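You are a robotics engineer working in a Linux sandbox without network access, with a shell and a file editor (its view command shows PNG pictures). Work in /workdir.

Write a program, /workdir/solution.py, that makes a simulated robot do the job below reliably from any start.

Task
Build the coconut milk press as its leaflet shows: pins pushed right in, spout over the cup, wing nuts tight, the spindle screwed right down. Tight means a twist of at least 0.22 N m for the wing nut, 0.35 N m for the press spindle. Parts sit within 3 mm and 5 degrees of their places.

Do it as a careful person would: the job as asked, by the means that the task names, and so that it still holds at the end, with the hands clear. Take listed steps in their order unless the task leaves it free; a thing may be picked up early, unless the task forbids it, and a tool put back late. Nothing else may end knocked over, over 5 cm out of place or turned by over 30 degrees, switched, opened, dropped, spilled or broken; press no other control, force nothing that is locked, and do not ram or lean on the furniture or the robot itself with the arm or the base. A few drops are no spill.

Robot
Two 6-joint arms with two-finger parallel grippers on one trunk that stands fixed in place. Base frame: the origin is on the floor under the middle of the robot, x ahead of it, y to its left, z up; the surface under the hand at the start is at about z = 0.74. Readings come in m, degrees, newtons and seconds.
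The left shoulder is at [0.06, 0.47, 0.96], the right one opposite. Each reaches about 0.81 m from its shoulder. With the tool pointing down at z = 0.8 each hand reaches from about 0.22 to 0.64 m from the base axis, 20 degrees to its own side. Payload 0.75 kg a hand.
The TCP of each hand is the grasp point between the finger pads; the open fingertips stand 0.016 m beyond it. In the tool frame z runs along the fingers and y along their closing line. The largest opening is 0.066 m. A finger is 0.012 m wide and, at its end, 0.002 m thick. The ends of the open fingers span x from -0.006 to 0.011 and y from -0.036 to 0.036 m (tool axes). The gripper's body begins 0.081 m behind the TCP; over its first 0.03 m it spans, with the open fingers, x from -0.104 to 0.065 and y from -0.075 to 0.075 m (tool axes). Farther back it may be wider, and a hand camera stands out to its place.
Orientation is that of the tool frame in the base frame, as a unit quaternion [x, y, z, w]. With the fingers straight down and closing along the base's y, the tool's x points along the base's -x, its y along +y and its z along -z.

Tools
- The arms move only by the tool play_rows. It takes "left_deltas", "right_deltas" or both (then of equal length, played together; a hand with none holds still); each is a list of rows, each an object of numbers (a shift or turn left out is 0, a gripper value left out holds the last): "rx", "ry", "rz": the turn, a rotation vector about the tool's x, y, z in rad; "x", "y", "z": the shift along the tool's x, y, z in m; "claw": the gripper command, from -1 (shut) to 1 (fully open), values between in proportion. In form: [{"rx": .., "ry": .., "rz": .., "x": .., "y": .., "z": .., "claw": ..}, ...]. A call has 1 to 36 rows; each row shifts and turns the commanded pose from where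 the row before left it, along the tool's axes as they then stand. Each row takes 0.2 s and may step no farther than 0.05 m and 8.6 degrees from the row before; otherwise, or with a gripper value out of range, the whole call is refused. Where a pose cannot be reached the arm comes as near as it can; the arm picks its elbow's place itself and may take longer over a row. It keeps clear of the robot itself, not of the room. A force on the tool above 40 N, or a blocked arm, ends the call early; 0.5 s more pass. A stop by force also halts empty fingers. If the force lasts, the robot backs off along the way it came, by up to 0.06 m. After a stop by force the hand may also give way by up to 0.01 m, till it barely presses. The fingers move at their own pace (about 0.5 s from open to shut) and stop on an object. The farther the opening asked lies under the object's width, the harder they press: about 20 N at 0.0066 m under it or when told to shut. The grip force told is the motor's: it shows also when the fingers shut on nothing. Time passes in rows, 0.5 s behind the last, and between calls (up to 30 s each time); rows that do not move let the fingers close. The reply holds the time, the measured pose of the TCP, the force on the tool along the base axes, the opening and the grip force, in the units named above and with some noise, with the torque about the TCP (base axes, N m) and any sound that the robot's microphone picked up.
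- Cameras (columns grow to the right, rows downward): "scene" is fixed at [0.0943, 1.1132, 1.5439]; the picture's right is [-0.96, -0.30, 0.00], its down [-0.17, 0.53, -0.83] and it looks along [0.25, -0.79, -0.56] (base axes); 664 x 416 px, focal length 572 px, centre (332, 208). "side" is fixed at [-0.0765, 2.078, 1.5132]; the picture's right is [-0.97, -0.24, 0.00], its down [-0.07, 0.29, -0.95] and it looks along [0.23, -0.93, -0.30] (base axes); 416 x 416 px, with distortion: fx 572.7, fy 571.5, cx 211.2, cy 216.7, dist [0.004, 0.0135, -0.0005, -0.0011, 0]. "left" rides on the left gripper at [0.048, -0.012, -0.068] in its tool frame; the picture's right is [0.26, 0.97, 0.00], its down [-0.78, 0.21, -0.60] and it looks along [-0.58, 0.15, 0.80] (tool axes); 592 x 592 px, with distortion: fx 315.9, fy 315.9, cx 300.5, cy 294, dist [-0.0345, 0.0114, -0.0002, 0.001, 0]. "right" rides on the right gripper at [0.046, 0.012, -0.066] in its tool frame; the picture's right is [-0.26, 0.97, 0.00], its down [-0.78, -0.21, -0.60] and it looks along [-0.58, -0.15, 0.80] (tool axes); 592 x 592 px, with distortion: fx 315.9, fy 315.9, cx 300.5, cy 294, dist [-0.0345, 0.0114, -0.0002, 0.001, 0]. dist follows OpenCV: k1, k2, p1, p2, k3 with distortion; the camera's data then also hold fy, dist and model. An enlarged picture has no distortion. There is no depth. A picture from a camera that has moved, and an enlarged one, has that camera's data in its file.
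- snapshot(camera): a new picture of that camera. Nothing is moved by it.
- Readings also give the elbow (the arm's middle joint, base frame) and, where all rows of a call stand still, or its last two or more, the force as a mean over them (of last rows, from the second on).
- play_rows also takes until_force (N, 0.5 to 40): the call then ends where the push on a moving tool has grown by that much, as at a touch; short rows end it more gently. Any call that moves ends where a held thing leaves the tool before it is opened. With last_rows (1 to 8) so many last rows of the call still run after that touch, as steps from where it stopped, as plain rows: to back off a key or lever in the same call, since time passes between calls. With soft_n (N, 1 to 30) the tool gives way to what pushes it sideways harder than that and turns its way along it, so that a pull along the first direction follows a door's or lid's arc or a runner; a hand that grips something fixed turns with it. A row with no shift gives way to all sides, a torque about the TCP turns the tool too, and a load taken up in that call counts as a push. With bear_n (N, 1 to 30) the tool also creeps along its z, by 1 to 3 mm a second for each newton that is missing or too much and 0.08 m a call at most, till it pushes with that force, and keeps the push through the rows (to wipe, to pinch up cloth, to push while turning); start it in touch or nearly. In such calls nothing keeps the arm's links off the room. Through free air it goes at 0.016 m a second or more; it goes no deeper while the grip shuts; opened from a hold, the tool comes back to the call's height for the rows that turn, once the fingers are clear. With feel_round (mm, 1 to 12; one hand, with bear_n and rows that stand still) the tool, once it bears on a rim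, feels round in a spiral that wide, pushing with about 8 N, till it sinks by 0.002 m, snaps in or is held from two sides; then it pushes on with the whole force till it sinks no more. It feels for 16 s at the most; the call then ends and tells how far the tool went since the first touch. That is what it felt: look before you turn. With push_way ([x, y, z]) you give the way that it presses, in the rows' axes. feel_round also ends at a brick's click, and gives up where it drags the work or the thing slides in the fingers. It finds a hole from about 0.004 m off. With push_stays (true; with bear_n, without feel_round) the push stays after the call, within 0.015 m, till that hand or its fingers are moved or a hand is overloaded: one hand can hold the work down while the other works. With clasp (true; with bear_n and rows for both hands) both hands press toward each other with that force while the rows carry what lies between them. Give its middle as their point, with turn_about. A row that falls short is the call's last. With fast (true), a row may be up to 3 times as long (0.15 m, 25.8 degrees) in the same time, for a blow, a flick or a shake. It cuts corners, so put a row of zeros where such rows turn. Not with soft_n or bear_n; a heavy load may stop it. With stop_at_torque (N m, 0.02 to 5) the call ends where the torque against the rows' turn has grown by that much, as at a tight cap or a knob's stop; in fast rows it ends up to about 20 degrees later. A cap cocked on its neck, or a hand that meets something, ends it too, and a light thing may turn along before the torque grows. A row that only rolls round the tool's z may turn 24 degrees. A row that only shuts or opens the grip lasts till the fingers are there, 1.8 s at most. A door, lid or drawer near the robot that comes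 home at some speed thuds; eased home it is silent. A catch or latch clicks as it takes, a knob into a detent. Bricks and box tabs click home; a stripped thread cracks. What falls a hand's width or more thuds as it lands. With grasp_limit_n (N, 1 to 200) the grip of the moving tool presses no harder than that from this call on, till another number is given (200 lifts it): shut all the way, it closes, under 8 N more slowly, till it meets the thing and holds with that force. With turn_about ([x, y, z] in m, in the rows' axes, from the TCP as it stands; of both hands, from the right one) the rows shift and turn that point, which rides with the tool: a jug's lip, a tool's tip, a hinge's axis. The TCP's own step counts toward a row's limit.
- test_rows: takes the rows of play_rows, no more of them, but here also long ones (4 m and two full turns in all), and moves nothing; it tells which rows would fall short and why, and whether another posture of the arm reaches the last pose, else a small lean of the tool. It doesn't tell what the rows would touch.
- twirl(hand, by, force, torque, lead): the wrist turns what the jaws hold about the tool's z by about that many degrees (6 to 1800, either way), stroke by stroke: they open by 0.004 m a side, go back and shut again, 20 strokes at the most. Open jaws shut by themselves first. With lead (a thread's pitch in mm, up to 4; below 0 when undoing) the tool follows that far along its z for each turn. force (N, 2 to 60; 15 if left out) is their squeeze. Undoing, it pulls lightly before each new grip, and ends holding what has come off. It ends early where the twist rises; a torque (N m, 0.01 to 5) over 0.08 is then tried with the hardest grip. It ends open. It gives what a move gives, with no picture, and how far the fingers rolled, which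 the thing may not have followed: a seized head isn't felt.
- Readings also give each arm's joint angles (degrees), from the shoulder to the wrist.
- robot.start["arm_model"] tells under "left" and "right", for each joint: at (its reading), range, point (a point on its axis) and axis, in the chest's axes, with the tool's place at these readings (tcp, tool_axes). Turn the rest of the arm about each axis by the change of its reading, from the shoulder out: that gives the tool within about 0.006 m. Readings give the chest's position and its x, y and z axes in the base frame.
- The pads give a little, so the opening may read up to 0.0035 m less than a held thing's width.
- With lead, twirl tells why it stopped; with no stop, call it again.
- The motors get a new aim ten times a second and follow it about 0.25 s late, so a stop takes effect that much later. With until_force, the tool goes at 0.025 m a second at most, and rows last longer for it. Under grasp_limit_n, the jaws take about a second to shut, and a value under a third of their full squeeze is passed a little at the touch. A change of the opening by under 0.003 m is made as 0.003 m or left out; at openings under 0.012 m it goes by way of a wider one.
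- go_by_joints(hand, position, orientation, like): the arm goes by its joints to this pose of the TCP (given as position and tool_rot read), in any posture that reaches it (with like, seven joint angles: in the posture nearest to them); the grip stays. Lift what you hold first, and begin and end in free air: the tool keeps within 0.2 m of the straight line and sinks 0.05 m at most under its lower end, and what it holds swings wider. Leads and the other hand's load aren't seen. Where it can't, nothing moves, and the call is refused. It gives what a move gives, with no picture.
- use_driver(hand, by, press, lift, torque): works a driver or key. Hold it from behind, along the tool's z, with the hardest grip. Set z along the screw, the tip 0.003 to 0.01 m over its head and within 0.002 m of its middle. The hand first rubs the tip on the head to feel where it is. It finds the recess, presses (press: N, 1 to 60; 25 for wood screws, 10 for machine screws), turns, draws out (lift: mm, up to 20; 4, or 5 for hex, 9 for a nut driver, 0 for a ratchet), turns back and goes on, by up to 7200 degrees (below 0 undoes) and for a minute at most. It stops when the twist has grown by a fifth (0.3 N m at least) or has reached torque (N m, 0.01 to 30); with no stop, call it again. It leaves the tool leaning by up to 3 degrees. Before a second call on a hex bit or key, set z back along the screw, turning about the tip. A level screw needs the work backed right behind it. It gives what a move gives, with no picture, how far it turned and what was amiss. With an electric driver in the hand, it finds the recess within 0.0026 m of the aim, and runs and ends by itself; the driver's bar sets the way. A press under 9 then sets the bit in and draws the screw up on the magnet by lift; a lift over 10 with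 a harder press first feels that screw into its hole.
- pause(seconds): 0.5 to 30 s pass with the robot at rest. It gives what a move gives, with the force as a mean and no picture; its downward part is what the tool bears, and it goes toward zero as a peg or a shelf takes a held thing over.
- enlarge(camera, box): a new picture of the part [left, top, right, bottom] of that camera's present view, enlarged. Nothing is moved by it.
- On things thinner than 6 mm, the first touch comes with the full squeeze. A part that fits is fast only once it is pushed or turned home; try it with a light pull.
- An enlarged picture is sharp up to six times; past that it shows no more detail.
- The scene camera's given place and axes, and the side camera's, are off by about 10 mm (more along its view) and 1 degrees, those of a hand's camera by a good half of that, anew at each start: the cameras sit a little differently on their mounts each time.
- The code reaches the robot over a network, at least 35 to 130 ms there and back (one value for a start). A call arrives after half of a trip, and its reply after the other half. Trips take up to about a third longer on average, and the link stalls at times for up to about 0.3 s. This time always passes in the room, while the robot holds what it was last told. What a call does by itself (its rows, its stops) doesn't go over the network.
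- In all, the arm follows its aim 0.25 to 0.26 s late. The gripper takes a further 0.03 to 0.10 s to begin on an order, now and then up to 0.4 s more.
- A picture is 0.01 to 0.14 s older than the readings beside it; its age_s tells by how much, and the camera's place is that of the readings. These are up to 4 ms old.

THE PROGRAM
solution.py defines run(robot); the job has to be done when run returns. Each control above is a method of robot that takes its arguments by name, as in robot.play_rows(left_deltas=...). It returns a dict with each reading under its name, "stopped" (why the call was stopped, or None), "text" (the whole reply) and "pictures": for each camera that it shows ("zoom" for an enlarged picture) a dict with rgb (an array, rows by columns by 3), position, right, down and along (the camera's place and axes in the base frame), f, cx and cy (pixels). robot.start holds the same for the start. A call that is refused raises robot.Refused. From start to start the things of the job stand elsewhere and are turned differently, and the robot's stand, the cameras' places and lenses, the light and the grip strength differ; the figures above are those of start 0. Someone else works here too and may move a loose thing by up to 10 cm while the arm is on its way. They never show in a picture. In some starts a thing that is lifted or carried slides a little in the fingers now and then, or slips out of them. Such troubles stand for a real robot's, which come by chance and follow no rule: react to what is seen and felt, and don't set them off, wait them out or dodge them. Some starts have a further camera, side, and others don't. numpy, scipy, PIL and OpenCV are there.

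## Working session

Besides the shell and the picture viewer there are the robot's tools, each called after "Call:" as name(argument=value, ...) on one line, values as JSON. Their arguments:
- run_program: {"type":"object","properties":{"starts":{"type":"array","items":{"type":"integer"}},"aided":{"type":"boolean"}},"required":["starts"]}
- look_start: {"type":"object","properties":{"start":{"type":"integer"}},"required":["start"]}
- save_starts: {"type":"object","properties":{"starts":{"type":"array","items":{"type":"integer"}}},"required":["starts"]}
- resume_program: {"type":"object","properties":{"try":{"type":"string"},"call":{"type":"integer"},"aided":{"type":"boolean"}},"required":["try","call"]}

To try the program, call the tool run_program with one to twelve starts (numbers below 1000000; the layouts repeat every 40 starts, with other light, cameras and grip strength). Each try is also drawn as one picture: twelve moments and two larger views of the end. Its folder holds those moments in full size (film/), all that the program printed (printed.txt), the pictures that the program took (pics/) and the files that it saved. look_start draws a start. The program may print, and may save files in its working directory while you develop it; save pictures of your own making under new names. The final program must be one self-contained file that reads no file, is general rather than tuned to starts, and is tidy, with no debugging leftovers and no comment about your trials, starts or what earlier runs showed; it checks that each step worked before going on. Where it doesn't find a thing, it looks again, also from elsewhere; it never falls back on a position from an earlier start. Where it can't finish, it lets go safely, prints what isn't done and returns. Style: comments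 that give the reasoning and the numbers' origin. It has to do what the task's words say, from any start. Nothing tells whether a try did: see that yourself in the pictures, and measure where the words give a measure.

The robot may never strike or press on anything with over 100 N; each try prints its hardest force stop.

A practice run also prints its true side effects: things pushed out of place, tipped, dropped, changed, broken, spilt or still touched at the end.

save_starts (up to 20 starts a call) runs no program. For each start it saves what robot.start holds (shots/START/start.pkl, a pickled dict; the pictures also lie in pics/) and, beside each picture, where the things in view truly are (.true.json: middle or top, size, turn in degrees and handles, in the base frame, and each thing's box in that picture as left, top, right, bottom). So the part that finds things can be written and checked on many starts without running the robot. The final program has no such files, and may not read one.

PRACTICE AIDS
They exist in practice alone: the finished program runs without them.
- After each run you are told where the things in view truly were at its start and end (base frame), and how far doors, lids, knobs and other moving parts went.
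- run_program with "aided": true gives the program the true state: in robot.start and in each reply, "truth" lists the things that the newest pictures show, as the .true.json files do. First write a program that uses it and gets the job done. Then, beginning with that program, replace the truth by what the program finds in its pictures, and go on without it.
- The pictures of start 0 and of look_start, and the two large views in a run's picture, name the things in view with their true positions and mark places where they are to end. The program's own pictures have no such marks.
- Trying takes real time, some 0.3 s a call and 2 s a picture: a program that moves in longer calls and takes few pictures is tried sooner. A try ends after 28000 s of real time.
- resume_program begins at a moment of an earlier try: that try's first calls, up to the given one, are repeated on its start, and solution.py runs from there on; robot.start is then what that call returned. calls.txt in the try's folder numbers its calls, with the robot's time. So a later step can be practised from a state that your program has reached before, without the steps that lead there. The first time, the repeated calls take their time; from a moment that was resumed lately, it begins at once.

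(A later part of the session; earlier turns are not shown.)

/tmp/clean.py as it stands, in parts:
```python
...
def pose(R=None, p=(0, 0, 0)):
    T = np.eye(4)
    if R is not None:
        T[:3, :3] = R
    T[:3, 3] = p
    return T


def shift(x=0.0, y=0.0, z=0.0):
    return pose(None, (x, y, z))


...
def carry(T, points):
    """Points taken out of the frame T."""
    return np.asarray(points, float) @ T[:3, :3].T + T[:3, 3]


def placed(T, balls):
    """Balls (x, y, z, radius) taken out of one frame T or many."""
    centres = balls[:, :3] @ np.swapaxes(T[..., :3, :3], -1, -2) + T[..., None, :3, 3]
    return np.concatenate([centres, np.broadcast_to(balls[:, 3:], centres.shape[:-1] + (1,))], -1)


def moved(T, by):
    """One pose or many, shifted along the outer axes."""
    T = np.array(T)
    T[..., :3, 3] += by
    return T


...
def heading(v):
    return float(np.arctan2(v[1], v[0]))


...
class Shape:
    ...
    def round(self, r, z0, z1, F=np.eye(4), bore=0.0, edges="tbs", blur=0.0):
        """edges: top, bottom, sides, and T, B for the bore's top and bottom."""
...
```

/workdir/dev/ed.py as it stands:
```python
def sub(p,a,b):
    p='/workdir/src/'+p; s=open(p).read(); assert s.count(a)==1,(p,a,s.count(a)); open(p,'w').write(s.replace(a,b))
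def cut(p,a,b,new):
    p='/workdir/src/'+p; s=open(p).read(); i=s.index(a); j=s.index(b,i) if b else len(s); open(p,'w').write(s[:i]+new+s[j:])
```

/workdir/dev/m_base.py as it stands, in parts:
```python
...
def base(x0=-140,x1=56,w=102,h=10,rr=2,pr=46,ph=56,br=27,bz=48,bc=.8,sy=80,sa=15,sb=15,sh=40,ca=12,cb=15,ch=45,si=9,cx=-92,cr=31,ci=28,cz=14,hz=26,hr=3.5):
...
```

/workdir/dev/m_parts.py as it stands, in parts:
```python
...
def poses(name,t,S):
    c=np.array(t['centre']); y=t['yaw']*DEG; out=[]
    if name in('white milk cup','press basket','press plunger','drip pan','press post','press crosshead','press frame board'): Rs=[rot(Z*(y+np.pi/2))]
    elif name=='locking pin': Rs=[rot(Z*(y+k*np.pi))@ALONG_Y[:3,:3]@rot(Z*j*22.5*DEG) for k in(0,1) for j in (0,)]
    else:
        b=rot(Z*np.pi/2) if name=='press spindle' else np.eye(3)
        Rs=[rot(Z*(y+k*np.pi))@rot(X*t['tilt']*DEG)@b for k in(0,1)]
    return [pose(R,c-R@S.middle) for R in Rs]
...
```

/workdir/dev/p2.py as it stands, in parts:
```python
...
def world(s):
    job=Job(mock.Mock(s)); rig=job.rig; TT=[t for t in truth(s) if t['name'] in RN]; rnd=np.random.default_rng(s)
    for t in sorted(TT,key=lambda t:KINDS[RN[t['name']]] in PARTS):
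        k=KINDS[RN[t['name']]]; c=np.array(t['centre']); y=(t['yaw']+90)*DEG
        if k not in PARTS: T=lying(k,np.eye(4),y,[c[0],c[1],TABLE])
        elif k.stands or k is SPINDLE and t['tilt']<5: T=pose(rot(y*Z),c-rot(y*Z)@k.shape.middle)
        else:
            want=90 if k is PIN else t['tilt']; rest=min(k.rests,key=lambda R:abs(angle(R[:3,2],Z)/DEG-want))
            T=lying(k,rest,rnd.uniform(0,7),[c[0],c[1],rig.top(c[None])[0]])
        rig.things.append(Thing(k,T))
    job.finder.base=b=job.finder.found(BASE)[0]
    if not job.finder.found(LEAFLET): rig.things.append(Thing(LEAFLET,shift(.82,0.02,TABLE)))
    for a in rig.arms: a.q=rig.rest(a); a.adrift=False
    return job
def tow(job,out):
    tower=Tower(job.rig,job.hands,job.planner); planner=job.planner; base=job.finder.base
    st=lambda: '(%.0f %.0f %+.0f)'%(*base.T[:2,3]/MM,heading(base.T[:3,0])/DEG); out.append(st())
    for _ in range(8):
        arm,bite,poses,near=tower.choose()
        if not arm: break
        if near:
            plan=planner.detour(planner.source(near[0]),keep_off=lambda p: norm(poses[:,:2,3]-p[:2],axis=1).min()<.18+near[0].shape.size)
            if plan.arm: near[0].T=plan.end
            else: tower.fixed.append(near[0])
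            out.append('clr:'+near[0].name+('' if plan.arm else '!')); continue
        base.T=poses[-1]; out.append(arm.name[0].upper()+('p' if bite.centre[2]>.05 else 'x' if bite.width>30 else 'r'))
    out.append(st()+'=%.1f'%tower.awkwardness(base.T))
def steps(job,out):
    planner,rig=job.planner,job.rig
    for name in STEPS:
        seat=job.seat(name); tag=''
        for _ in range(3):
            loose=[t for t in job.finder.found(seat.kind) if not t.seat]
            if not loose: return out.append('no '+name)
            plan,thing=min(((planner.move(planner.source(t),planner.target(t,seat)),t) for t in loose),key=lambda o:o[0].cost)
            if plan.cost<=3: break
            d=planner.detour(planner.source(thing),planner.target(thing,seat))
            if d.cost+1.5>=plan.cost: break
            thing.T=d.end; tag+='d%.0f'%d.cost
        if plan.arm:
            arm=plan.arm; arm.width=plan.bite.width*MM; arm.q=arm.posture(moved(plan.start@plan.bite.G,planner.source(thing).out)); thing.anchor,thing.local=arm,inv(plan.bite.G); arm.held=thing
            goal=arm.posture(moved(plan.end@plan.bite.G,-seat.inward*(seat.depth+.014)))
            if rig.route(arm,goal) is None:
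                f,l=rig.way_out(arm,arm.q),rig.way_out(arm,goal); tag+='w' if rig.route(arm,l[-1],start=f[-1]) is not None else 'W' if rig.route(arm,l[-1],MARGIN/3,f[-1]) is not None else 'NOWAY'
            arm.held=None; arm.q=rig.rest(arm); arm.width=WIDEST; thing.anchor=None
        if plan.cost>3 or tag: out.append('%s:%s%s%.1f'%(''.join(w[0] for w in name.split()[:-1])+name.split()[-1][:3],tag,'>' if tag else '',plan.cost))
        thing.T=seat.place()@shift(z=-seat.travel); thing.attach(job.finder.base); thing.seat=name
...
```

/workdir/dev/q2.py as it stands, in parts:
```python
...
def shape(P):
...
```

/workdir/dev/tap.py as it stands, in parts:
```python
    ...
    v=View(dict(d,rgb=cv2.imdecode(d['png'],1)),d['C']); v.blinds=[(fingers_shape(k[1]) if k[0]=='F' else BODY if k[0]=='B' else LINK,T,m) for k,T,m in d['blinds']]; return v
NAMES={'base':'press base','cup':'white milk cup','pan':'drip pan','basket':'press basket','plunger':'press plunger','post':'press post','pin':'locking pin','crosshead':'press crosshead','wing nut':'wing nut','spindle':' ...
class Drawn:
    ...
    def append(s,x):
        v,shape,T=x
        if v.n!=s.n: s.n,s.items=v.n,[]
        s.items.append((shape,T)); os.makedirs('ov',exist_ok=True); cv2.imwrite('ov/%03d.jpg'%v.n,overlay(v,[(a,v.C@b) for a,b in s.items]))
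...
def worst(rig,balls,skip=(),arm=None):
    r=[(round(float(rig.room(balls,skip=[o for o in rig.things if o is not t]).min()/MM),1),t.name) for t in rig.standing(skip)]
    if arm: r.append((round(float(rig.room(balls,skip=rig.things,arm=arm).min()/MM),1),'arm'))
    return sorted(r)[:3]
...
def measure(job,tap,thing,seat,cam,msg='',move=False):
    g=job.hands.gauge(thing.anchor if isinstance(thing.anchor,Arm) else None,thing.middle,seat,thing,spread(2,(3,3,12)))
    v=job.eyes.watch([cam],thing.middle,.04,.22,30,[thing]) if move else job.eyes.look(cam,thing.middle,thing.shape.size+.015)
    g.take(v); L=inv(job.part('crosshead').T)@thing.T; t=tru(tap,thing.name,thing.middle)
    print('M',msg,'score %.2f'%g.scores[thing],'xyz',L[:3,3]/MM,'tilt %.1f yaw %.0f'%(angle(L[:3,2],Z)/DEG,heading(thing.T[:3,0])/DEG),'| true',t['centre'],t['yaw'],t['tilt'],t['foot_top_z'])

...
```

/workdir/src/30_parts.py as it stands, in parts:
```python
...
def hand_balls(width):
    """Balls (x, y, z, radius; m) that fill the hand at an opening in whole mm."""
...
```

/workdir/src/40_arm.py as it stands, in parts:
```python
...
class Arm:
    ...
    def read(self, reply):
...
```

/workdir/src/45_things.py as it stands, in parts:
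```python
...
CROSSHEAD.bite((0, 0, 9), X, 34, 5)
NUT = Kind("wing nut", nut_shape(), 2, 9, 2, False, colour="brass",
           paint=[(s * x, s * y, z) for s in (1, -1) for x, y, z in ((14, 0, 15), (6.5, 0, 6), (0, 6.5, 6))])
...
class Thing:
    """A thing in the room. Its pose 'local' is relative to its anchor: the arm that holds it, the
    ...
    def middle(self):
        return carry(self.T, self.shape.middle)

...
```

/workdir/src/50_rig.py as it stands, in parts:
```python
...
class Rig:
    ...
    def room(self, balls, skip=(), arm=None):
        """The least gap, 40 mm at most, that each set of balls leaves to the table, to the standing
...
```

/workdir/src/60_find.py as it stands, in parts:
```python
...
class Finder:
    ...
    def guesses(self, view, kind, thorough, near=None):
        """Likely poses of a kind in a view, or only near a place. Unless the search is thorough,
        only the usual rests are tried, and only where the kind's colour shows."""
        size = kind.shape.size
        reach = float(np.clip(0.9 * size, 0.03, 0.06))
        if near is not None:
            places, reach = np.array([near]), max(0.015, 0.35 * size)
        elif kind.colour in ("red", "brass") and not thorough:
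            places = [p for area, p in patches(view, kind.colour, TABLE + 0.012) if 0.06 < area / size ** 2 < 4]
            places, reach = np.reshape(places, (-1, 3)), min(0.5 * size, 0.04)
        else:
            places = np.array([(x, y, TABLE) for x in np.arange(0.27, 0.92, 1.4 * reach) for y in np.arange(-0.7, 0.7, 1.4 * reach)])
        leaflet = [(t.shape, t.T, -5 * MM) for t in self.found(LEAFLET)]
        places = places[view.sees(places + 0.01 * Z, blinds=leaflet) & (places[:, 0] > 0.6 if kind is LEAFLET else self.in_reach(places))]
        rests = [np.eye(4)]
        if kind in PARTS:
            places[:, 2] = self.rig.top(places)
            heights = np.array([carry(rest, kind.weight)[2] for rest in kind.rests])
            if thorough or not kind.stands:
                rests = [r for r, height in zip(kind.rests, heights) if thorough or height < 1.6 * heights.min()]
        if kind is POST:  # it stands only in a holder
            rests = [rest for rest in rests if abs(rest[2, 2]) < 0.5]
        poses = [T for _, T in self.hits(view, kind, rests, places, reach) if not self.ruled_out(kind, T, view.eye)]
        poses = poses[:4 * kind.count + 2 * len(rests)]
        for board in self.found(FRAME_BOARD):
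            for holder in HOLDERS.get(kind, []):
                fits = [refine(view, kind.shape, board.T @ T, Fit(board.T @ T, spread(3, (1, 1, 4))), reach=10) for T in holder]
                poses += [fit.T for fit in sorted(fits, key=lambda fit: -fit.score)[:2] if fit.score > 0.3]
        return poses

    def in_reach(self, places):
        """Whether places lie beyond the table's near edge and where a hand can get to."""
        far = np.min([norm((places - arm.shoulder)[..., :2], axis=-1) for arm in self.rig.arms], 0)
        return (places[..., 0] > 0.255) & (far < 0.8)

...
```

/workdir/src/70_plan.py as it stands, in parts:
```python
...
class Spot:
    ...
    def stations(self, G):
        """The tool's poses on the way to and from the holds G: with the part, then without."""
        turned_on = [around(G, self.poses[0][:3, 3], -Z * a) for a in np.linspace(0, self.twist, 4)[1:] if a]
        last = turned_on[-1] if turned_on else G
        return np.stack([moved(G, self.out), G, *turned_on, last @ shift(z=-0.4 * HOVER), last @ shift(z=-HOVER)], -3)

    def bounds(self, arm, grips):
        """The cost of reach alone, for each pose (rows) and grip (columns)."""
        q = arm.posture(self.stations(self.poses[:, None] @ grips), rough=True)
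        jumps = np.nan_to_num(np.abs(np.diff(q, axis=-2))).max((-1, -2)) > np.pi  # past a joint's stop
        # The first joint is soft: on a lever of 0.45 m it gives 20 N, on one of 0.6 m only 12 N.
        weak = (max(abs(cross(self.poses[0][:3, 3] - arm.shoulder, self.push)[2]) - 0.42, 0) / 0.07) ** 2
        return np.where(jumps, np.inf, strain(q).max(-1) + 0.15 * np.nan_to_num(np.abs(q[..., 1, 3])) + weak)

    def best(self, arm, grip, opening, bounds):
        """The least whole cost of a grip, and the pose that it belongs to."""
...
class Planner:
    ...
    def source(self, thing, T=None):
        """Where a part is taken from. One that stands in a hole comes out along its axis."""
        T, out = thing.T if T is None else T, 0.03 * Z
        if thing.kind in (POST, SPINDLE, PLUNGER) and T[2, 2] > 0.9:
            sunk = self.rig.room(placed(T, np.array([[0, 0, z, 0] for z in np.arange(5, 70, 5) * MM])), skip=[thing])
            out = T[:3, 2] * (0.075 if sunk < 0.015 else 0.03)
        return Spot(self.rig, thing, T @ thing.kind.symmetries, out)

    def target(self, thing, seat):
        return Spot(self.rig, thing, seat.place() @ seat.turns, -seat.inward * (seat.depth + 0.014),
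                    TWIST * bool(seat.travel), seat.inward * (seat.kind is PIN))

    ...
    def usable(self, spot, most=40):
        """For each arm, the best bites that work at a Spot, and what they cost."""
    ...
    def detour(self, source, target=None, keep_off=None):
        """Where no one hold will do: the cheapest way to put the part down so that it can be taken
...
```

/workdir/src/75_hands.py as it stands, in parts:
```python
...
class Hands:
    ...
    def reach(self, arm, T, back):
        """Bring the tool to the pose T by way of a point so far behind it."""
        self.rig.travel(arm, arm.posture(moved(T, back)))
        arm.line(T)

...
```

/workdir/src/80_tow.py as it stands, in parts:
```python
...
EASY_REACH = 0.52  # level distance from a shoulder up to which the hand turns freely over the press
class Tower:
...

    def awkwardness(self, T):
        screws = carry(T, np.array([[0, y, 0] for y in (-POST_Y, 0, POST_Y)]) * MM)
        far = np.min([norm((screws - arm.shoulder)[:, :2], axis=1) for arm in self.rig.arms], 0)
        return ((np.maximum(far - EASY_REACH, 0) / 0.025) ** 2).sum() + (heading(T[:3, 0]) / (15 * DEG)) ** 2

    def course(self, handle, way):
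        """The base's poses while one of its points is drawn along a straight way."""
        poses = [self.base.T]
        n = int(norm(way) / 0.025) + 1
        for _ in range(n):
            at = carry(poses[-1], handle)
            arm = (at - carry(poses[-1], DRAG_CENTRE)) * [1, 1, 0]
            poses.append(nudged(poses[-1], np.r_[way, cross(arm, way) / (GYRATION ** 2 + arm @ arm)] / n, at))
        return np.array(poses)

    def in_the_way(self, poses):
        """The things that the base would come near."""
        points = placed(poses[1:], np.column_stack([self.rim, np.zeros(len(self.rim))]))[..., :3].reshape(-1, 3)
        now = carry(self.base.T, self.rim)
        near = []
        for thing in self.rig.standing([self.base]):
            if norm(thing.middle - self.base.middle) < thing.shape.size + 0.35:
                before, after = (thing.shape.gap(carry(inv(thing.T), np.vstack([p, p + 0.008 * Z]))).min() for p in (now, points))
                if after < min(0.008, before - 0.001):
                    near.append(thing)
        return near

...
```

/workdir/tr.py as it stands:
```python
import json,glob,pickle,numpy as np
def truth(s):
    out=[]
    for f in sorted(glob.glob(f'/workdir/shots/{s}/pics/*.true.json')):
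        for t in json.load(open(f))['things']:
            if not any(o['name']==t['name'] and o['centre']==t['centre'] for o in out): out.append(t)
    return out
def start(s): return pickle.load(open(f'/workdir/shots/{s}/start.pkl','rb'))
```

```bash
cd /workdir/dev; python - <<'E'
import sys; sys.path.append('..')
from tr import *
import collections
for n in ('wing nut','locking pin','press spindle'):
    print(n,sorted(collections.Counter((round(t['tilt']/5)*5,round((t['foot_top_z'][1]-t['foot_top_z'][0])*500)*2) for s in range(40) for t in truth(s) if t['name']==n).items()))
from ed import *
s=open('p2.py').read()
a=s.index("            want=90 if"); b=s.index("        rig.things.append(Thing(k,T))")
s=s[:a]+'''            y0=t['yaw']*DEG; h=t['foot_top_z'][1]-t['foot_top_z'][0]
            if k is PIN: Rs=[rot(Z*(y0+j*np.pi))@ALONG_Y[:3,:3] for j in(0,1)]
            elif k is SPINDLE: Rs=[rot(Z*(y0+j*np.pi))@rot(Y*r*4.6*DEG)@rot(X*t['tilt']*DEG)@rot(Z*np.pi/2) for j in(0,1) for r in (1,-1)]
            else: Rs=[rot(Z*(y0+j*np.pi))@rot(X*t['tilt']*DEG) for j in(0,1)]
            Ts=[pose(R,c-R@k.shape.middle) for R in Rs]
            Ts=[moved(T,-Z*(carry(T,k.shape.corners)[:,2]-rig.top(carry(T,k.shape.corners),3*MM)).min()) for T in Ts]
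            T=max(Ts,key=lambda T:min(rig.room(placed(T,k.balls),skip=[x for x in rig.things if x.kind is not FRAME_BOARD]),-.001)-abs(carry(T,k.shape.middle)[2]-c[2]))
'''+s[b:]
s=s.replace('''            d=planner.detour(planner.source(thing),planner.target(thing,seat))
''','''            d,thing2=min(((planner.detour(planner.source(t),planner.target(t,seat)),t) for t in loose),key=lambda o:o[0].cost)
            if d.cost+1.5<plan.cost: thing=thing2
''').replace("if plan.cost>3 or tag:","if plan.cost>3 or tag.strip('w'):").replace("    st=lambda","    st=lambda")
s=s.replace("        if plan.arm:\n            arm=plan.arm","        if not plan.arm: tag+='S' if not any(any(planner.usable(planner.source(t)).values()) for t in loose) else 'T' if not any(planner.usable(planner.target(thing,seat)).values()) else ''\n        if plan.arm:\n            arm=plan.arm")
open('p2.py','w').write(s)
cut('80_tow.py','    def awkwardness','    def course','''    def awkwardness(self, T):
        """Each screw should be within one arm's easy reach. Leaning, the hand gets about 0.1 m
        farther: that has to do for each board's arm to bring its parts to the farther socket."""
        screws = carry(T, np.array([[0, y, 0] for y in (-POST_Y, 0, POST_Y)]) * MM)
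        far = np.array([norm((screws - arm.shoulder)[:, :2], axis=1) for arm in self.rig.arms]) - EASY_REACH
        excess = np.maximum(np.r_[far.min(0), far.max(1) - 0.13], 0)
        return ((excess / 0.025) ** 2).sum() + (heading(T[:3, 0]) / (15 * DEG)) ** 2

''')
sub('80_tow.py','''                if after < min(0.008, before - 0.001):''','''                if after < min(0.03 if thing.kind in (PIN, NUT) else 0.008, before - 0.001):  # fingers need room there''')
sub('60_find.py','places[..., 0] > 0.255','places[..., 0] > 0.23')
sub('60_find.py','np.arange(0.27, 0.92, 1.4 * reach)','np.arange(0.26, 0.92, 1.4 * reach)')
E
export OMP_NUM_THREADS=1 OPENBLAS_NUM_THREADS=1; (timeout 570 python p2.py ts "range(0,40,2)" > /tmp/a.txt 2>&1 &  timeout 570 python p2.py ts "range(1,40,2)" > /tmp/b.txt 2>&1; wait); sort -n /tmp/a.txt /tmp/b.txt | sed 's/([^)]*) \([A-Za-z:! ]*\)(/\1(/; s/ [0-9]*s$//'
```

```text
wing nut [((0, 24), 4), ((45, 46), 1), ((70, 46), 1), ((85, 20), 1), ((90, 18), 58), ((90, 22), 6), ((90, 24), 3), ((105, 38), 1), ((105, 40), 1), ((120, 26), 1), ((125, 28), 1), ((135, 28), 2)]
locking pin [((0, 14), 67), ((5, 18), 1), ((5, 20), 3), ((10, 22), 1), ((20, 34), 1), ((30, 38), 1), ((30, 40), 1), ((90, 14), 2), ((135, 20), 3)]
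press spindle [((0, 86), 2), ((80, 62), 1), ((80, 66), 1), ((80, 68), 1), ((90, 24), 20), ((90, 26), 1), ((90, 32), 2), ((90, 34), 1), ((90, 36), 5), ((95, 34), 1), ((95, 40), 2), ((95, 42), 1), ((100, 54), 1), ((105, 58), 1)]
0 clr:pin Lp Lp (385 34 -1)=1.8 lpin:d4>2.8
1 Lr (396 38 -4)=3.3 lpin:d4>1.9 rpin:3.6
2 Rp (385 37 +4)=2.0 lpin:d6w>3.2
3 Lp (391 -22 +4)=2.6 lpin:d4>3.0 rpin:d3>1.5 spi:S>inf
4 clr:pin Lp (385 27 +2)=1.8 lpin:d4>2.5 rnut:S>inf
5 Rp (389 -30 -0)=2.1 lpin:3.8
6 Lp (393 28 +9)=3.1 lpin:w>5.1
7 Lp (389 27 +0)=2.1 lpin:d4>2.2
8 Rp (388 -22 +2)=2.2 lpin:3.8 spi:S>inf
9 Lr (387 34 +5)=2.1 lpin:w>6.5
10 clr:plunger Rp Rx (386 -26 -1)=1.8 lpin:4.1 spi:d2>1.0
11 Lp (385 24 -14)=2.9 lpin:d5>3.6 rpin:w>3.1 rnut:S>inf
12 Lp (386 25 +4)=2.0 lpin:w>6.4 rnut:S>inf
13 Lp (391 25 -1)=2.4 lpin:d4>2.4 lnut:S>inf rnut:S>inf spi:d4>1.4
14 Rr (420 -33 +1)=7.4 lpin:3.6 rnut:S>inf
15 clr:pin Lp (386 26 +4)=2.0 lpin:w>6.3
16 clr:pin clr:pin clr:pin clr:pin clr:pin clr:pin clr:pin clr:pin (520 156 +4)=72.6 lpos:inf rpos:inf rpin:3.5 cro:inf lnut:d2>0.0 rnut:S>inf spi:d2>0.9
17 Lr (385 44 -5)=2.6 lpin:d4>3.6 rpin:3.4
18 Rr (411 -26 +1)=5.2 lpin:3.7 rnut:S>inf spi:S>inf
19 Lr (427 21 -2)=8.6 lpin:d3>1.7 spi:S>inf
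20 Lp (391 24 +8)=2.8 lpin:w>4.7 rnut:S>inf spi:d2>1.2
21 Lr (388 -28 +3)=2.1 lpin:3.1
22 Rp (389 -26 +9)=2.6 spi:S>inf
23 Lr (389 27 -1)=2.2 lpin:8.6 rpin:S>inf
24 Rr (388 -32 -3)=2.1 lpin:4.5 rnut:S>inf
25 Lp (386 33 +3)=1.9 lpin:d5>2.5 spi:d2>1.3
26 Lr (421 -19 +5)=7.3 lpin:3.1 bas:W>0.1 rnut:S>inf
27 clr:pin! Lr (386 130 -8)=19.0 lpin:d3>1.8 rpin:S>inf cro:inf lnut:S>inf rnut:S>inf spi:d4>2.9
28 clr:pin Lp (388 29 -1)=2.0 lpin:d6>1.7 rnut:S>inf spi:S>inf
29 Lr (385 31 -2)=1.8 lpin:d5>2.4 spi:S>inf
30 clr:plunger Lp Lx (387 28 +2)=1.9 lpin:d5>3.8 rpin:d6>1.7 spi:S>inf
31 clr:pin Lp (387 48 +4)=3.1 lnut:6.9 rnut:S>inf
32 clr:pin Lp Lx (387 102 -3)=12.2 lpin:d3>1.7 rpin:3.9 lnut:inf rnut:S>inf
33 clr:pin! Lp (387 62 +7)=5.7 lpin:d4>3.1 spi:S>inf
35 Lp (386 -36 +7)=2.3
37 Lp (389 23 +0)=2.2 lpin:d4>2.5 rpin:S>inf spi:S>inf
```

```bash
cd /workdir/dev; cat > p4.py <<'E'
# which loose parts have no usable bite, and what blocks the nearest miss
from p2 import *
n=bad=0
for s in eval(sys.argv[1]):
    job=world(s); rig,P=job.rig,job.planner; job.finder.base.T=shift(.39,.025,TABLE) if 0 else job.finder.base.T
    for t in [t for t in rig.things if t.kind in PARTS]:
        sp=P.source(t); n+=1
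        G=np.array([b.G for b in t.kind.bites]); best=(-1,)
        ok=False
        for arm in rig.arms:
            B=sp.bounds(arm,G)
            for i in np.argsort(B.min(0)):
                if not np.isfinite(B[:,i].min()): break
                if np.isfinite(sp.best(arm,G[i],t.kind.bites[i].opening,B[:,i])[0]): ok=True; break
                for k in np.flatnonzero(np.isfinite(B[:,i]))[:4]:
                    balls=placed(sp.stations(sp.poses[k]@G[i]),hand_balls(t.kind.bites[i].opening)).reshape(-1,4); r=rig.room(balls,skip=[t])
                    if r>best[0]: best=(r,balls,t.kind.bites[i])
            if ok: break
        if not ok:
            bad+=1; print(s,t.name,t.middle.round(2),'up',t.T[2,:3].round(2),'tops',np.unique(rig.top(carry(t.T,t.shape.corners))),('%s %s'%(best[2].centre/MM,worst(rig,best[1],[t])[:2])) if len(best)>1 else 'reach',flush=True)
print(bad,n)
E
export OMP_NUM_THREADS=1 OPENBLAS_NUM_THREADS=1; (timeout 400 python p4.py "range(0,40,2)" > /tmp/a.txt 2>&1 &  timeout 400 python p4.py "range(1,40,2)" > /tmp/b.txt 2>&1; wait); sort -k2,3 /tmp/a.txt /tmp/b.txt | sed 's/  */ /g'
```

```text
15 240
22 240
23 pin [ 0.29 -0.16 0.75] up [ 0. -1. 0.] tops [0.74] [ 0. 0. -13.] [(0.1, 'frame board'), (2.0, 'base')]
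27 pin [ 0.39 -0.01 0.75] up [ 0. -1. 0.] tops [0.74] [ 0. 0. -13.] [(-3.5, 'frame board'), (4.5, 'base')]
36 pin [ 0.33 -0.2 0.75] up [ 0. -1. 0.] tops [0.74] [ 0. 0. -13.] [(-3.5, 'frame board'), (4.5, 'base')]
37 pin [ 0.41 -0.11 0.75] up [ 0. -1. 0.] tops [0.74] [ 0. 0. -13.] [(-1.6, 'frame board'), (1.6, 'base')]
18 spindle [ 0.65 -0.37 0.76] up [1. 0.08 0. ] tops [0.74 0.75] [ 0. 0. 60.] [(-49.7, 'base'), (-49.7, 'basket')]
19 spindle [ 0.66 -0.37 0.76] up [1. 0.08 0. ] tops [0.74 0.75] [ 0. 0. 60.] [(-49.7, 'base'), (-49.7, 'basket')]
22 spindle [ 0.56 -0.4 0.76] up [ 1. -0.08 0. ] tops [0.74 0.75] [ 0. 0. 50.] [(-2.2, 'frame board'), (12.1, 'base')]
28 spindle [ 0.56 -0.32 0.76] up [1. 0.08 0. ] tops [0.74 0.75] [ 0. 0. 50.] [(0.2, 'frame board'), (11.2, 'base')]
29 spindle [ 0.64 -0.39 0.75] up [1. 0.08 0.02] tops [0.74] [ 0. 0. 60.] [(-57.1, 'base'), (-57.1, 'basket')]
3 spindle [ 0.62 -0.39 0.75] up [ 1. -0.08 0. ] tops [0.74 0.75] [ 0. 0. 50.] [(0.5, 'frame board'), (3.6, 'base')]
30 spindle [ 0.63 -0.31 0.75] up [1. 0.08 0.02] tops [0.74 0.75] [ 0. 0. 60.] [(-56.6, 'base'), (-56.6, 'basket')]
33 spindle [ 0.56 -0.24 0.76] up [1. 0.08 0. ] tops [0.74 0.75] [ 0. 0. 50.] [(-8.7, 'frame board'), (-5.0, 'post')]
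34 spindle [ 0.65 -0.33 0.75] up [ 1. -0.08 0.02] tops [0.74 0.75] [ 0. 0. 60.] [(-57.1, 'base'), (-57.1, 'basket')]
36 spindle [ 0.58 -0.36 0.76] up [1. 0.08 0. ] tops [0.74 0.75] [ 0. 0. 50.] [(-2.1, 'frame board'), (11.0, 'base')]
37 spindle [ 0.66 -0.32 0.75] up [1. 0.08 0.02] tops [0.74 0.75] [ 0. 0. 60.] [(-56.5, 'base'), (-56.5, 'basket')]
38 spindle [ 0.65 -0.32 0.76] up [ 1. -0.08 0. ] tops [0.74 0.75] [ 0. 0. 60.] [(-49.7, 'base'), (-49.7, 'basket')]
8 spindle [ 0.57 -0.4 0.76] up [ 1. -0.08 0. ] tops [0.74 0.75] [ 0. 0. 50.] [(-4.9, 'frame board'), (12.1, 'base')]
11 wing nut [ 0.36 -0.38 0.75] up [0. 1. 0.] tops [0.74 0.75] [ 0. 0. 19.] [(-1.7, 'frame board'), (6.3, 'base')]
12 wing nut [ 0.4 -0.39 0.75] up [0. 1. 0.] tops [0.74 0.75] [ 0. 0. 19.] [(-1.7, 'frame board'), (6.3, 'base')]
13 wing nut [ 0.36 -0.37 0.75] up [ 0. 0.85 -0.53] tops [0.74 0.75] [ 0. 0. 19.] [(-2.0, 'frame board'), (-1.5, 'base')]
13 wing nut [ 0.49 -0.37 0.75] up [0. 1. 0.] tops [0.74 0.75] [ 0. 0. 19.] [(-1.7, 'frame board'), (6.3, 'base')]
14 wing nut [ 0.35 -0.4 0.75] up [0. 1. 0.] tops [0.74] [ 0. 0. 19.] [(-0.1, 'frame board'), (4.6, 'base')]
16 wing nut [ 0.3 -0.26 0.75] up [0. 1. 0.] tops [0.74 0.75] [ 0. 0. 19.] [(-1.7, 'frame board'), (6.3, 'base')]
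18 wing nut [ 0.51 -0.46 0.75] up [ 0. 0.97 -0.22] tops [0.74 0.75] [ 0. 0. 19.] [(-1.1, 'frame board'), (1.1, 'crosshead')]
20 wing nut [ 0.44 -0.36 0.75] up [0. 1. 0.] tops [0.74 0.75] [ 0. 0. 19.] [(-2.6, 'frame board'), (5.4, 'base')]
24 wing nut [ 0.37 -0.45 0.75] up [0. 1. 0.] tops [0.74 0.75] [ 0. 0. 19.] [(-1.7, 'frame board'), (6.3, 'base')]
26 wing nut [ 0.5 -0.42 0.75] up [0. 1. 0.] tops [0.74] [ 0. 0. 19.] [(-0.0, 'frame board'), (3.1, 'base')]
27 wing nut [ 0.34 -0.28 0.75] up [ 0. 0.69 -0.72] tops [0.74 0.75] [ 0. 0. 19.] [(0.2, 'base'), (0.2, 'basket')]
27 wing nut [ 0.48 -0.28 0.75] up [ 0. 0.72 -0.69] tops [0.74 0.75] [0. 0. 7.5] [(-0.8, 'base'), (-0.8, 'basket')]
28 wing nut [ 0.39 -0.36 0.75] up [ 0. 0.82 -0.57] tops [0.74] [ 0. 0. 19.] [(-1.3, 'frame board'), (-0.6, 'base')]
31 wing nut [ 0.44 -0.34 0.75] up [0. 1. 0.] tops [0.74 0.75] [ 0. 0. 19.] [(-2.6, 'frame board'), (5.4, 'base')]
32 wing nut [ 0.41 -0.28 0.75] up [0. 1. 0.] tops [0.74 0.75] [ 0. 0. 19.] [(-1.7, 'frame board'), (6.3, 'base')]
34 wing nut [ 0.32 -0.33 0.75] up [ 0. 0.97 -0.22] tops [0.74 0.75] [ 0. 0. 19.] [(-0.0, 'frame board'), (8.0, 'base')]
34 wing nut [ 0.44 -0.4 0.75] up [0. 1. 0.] tops [0.74 0.75] [ 0. 0. 19.] [(-1.7, 'frame board'), (6.3, 'base')]
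38 wing nut [ 0.35 -0.3 0.75] up [0. 1. 0.] tops [0.74 0.75] [ 0. 0. 19.] [(-1.7, 'frame board'), (6.3, 'base')]
39 wing nut [ 0.29 -0.38 0.75] up [0. 0.99 0.12] tops [0.74 0.75] [ 0. 0. 19.] [(-0.6, 'frame board'), (7.4, 'base')]
4 wing nut [ 0.34 -0.35 0.75] up [0. 1. 0.] tops [0.74 0.75] [ 0. 0. 19.] [(-1.7, 'frame board'), (6.3, 'base')]
```

```bash
cd /workdir; wc -l src/*; ls dev runs | head -100
```

```text
   152 src/00_head.py
   138 src/10_shape.py
   240 src/20_fit.py
   233 src/30_parts.py
   286 src/40_arm.py
   146 src/45_things.py
   141 src/50_rig.py
   236 src/55_eyes.py
   300 src/60_find.py
   177 src/70_plan.py
   280 src/75_hands.py
   101 src/80_tow.py
   117 src/85_screw.py
   236 src/90_job.py
  2783 total
dev:
__pycache__
b1.py
build.py
c1.py
c2.py
calib.pkl
dd.py
devsol.sh
dry.py
ed.py
f1.py
f2.py
f4.py
fing.pkl
fr.py
fr2.py
fr3.py
fr4.py
k0.py
lg
load.py
m_base.py
m_base2.py
m_base3.py
m_base4.py
m_fing.py
m_fing2.py
m_parts.py
meas.py
mock.py
p1.py
p2.py
p3.py
p4.py
q1.py
q2.py
q3.py
q4.py
r1.py
sv.py
t5.py
t6.py
t7.py
t8.py
tap.py

runs:
003_start0
004_start0
005_start0
005_start23
005_start7
006_start10
006_start4
007_start0
008_start0
009_start0
009_start10
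009_start4
009_start7
010_start0
010_start7
011_start7
012_start7
013_start1
013_start2
014_start1
015_start2
015_start3
015_start5
015_start6
016_start3
016_start5
017_start5
018_start5
019_start5
020_start5
021_start5
022_start5
023_start5
024_start5
025_start5
026_start5
027_start5
028_start5
029_start5
030_start5
031_start5
032_start5
033_start11
033_start12
033_start8
033_start9
034_start11
034_start12
034_start13
034_start14
034_start8
034_start9
```

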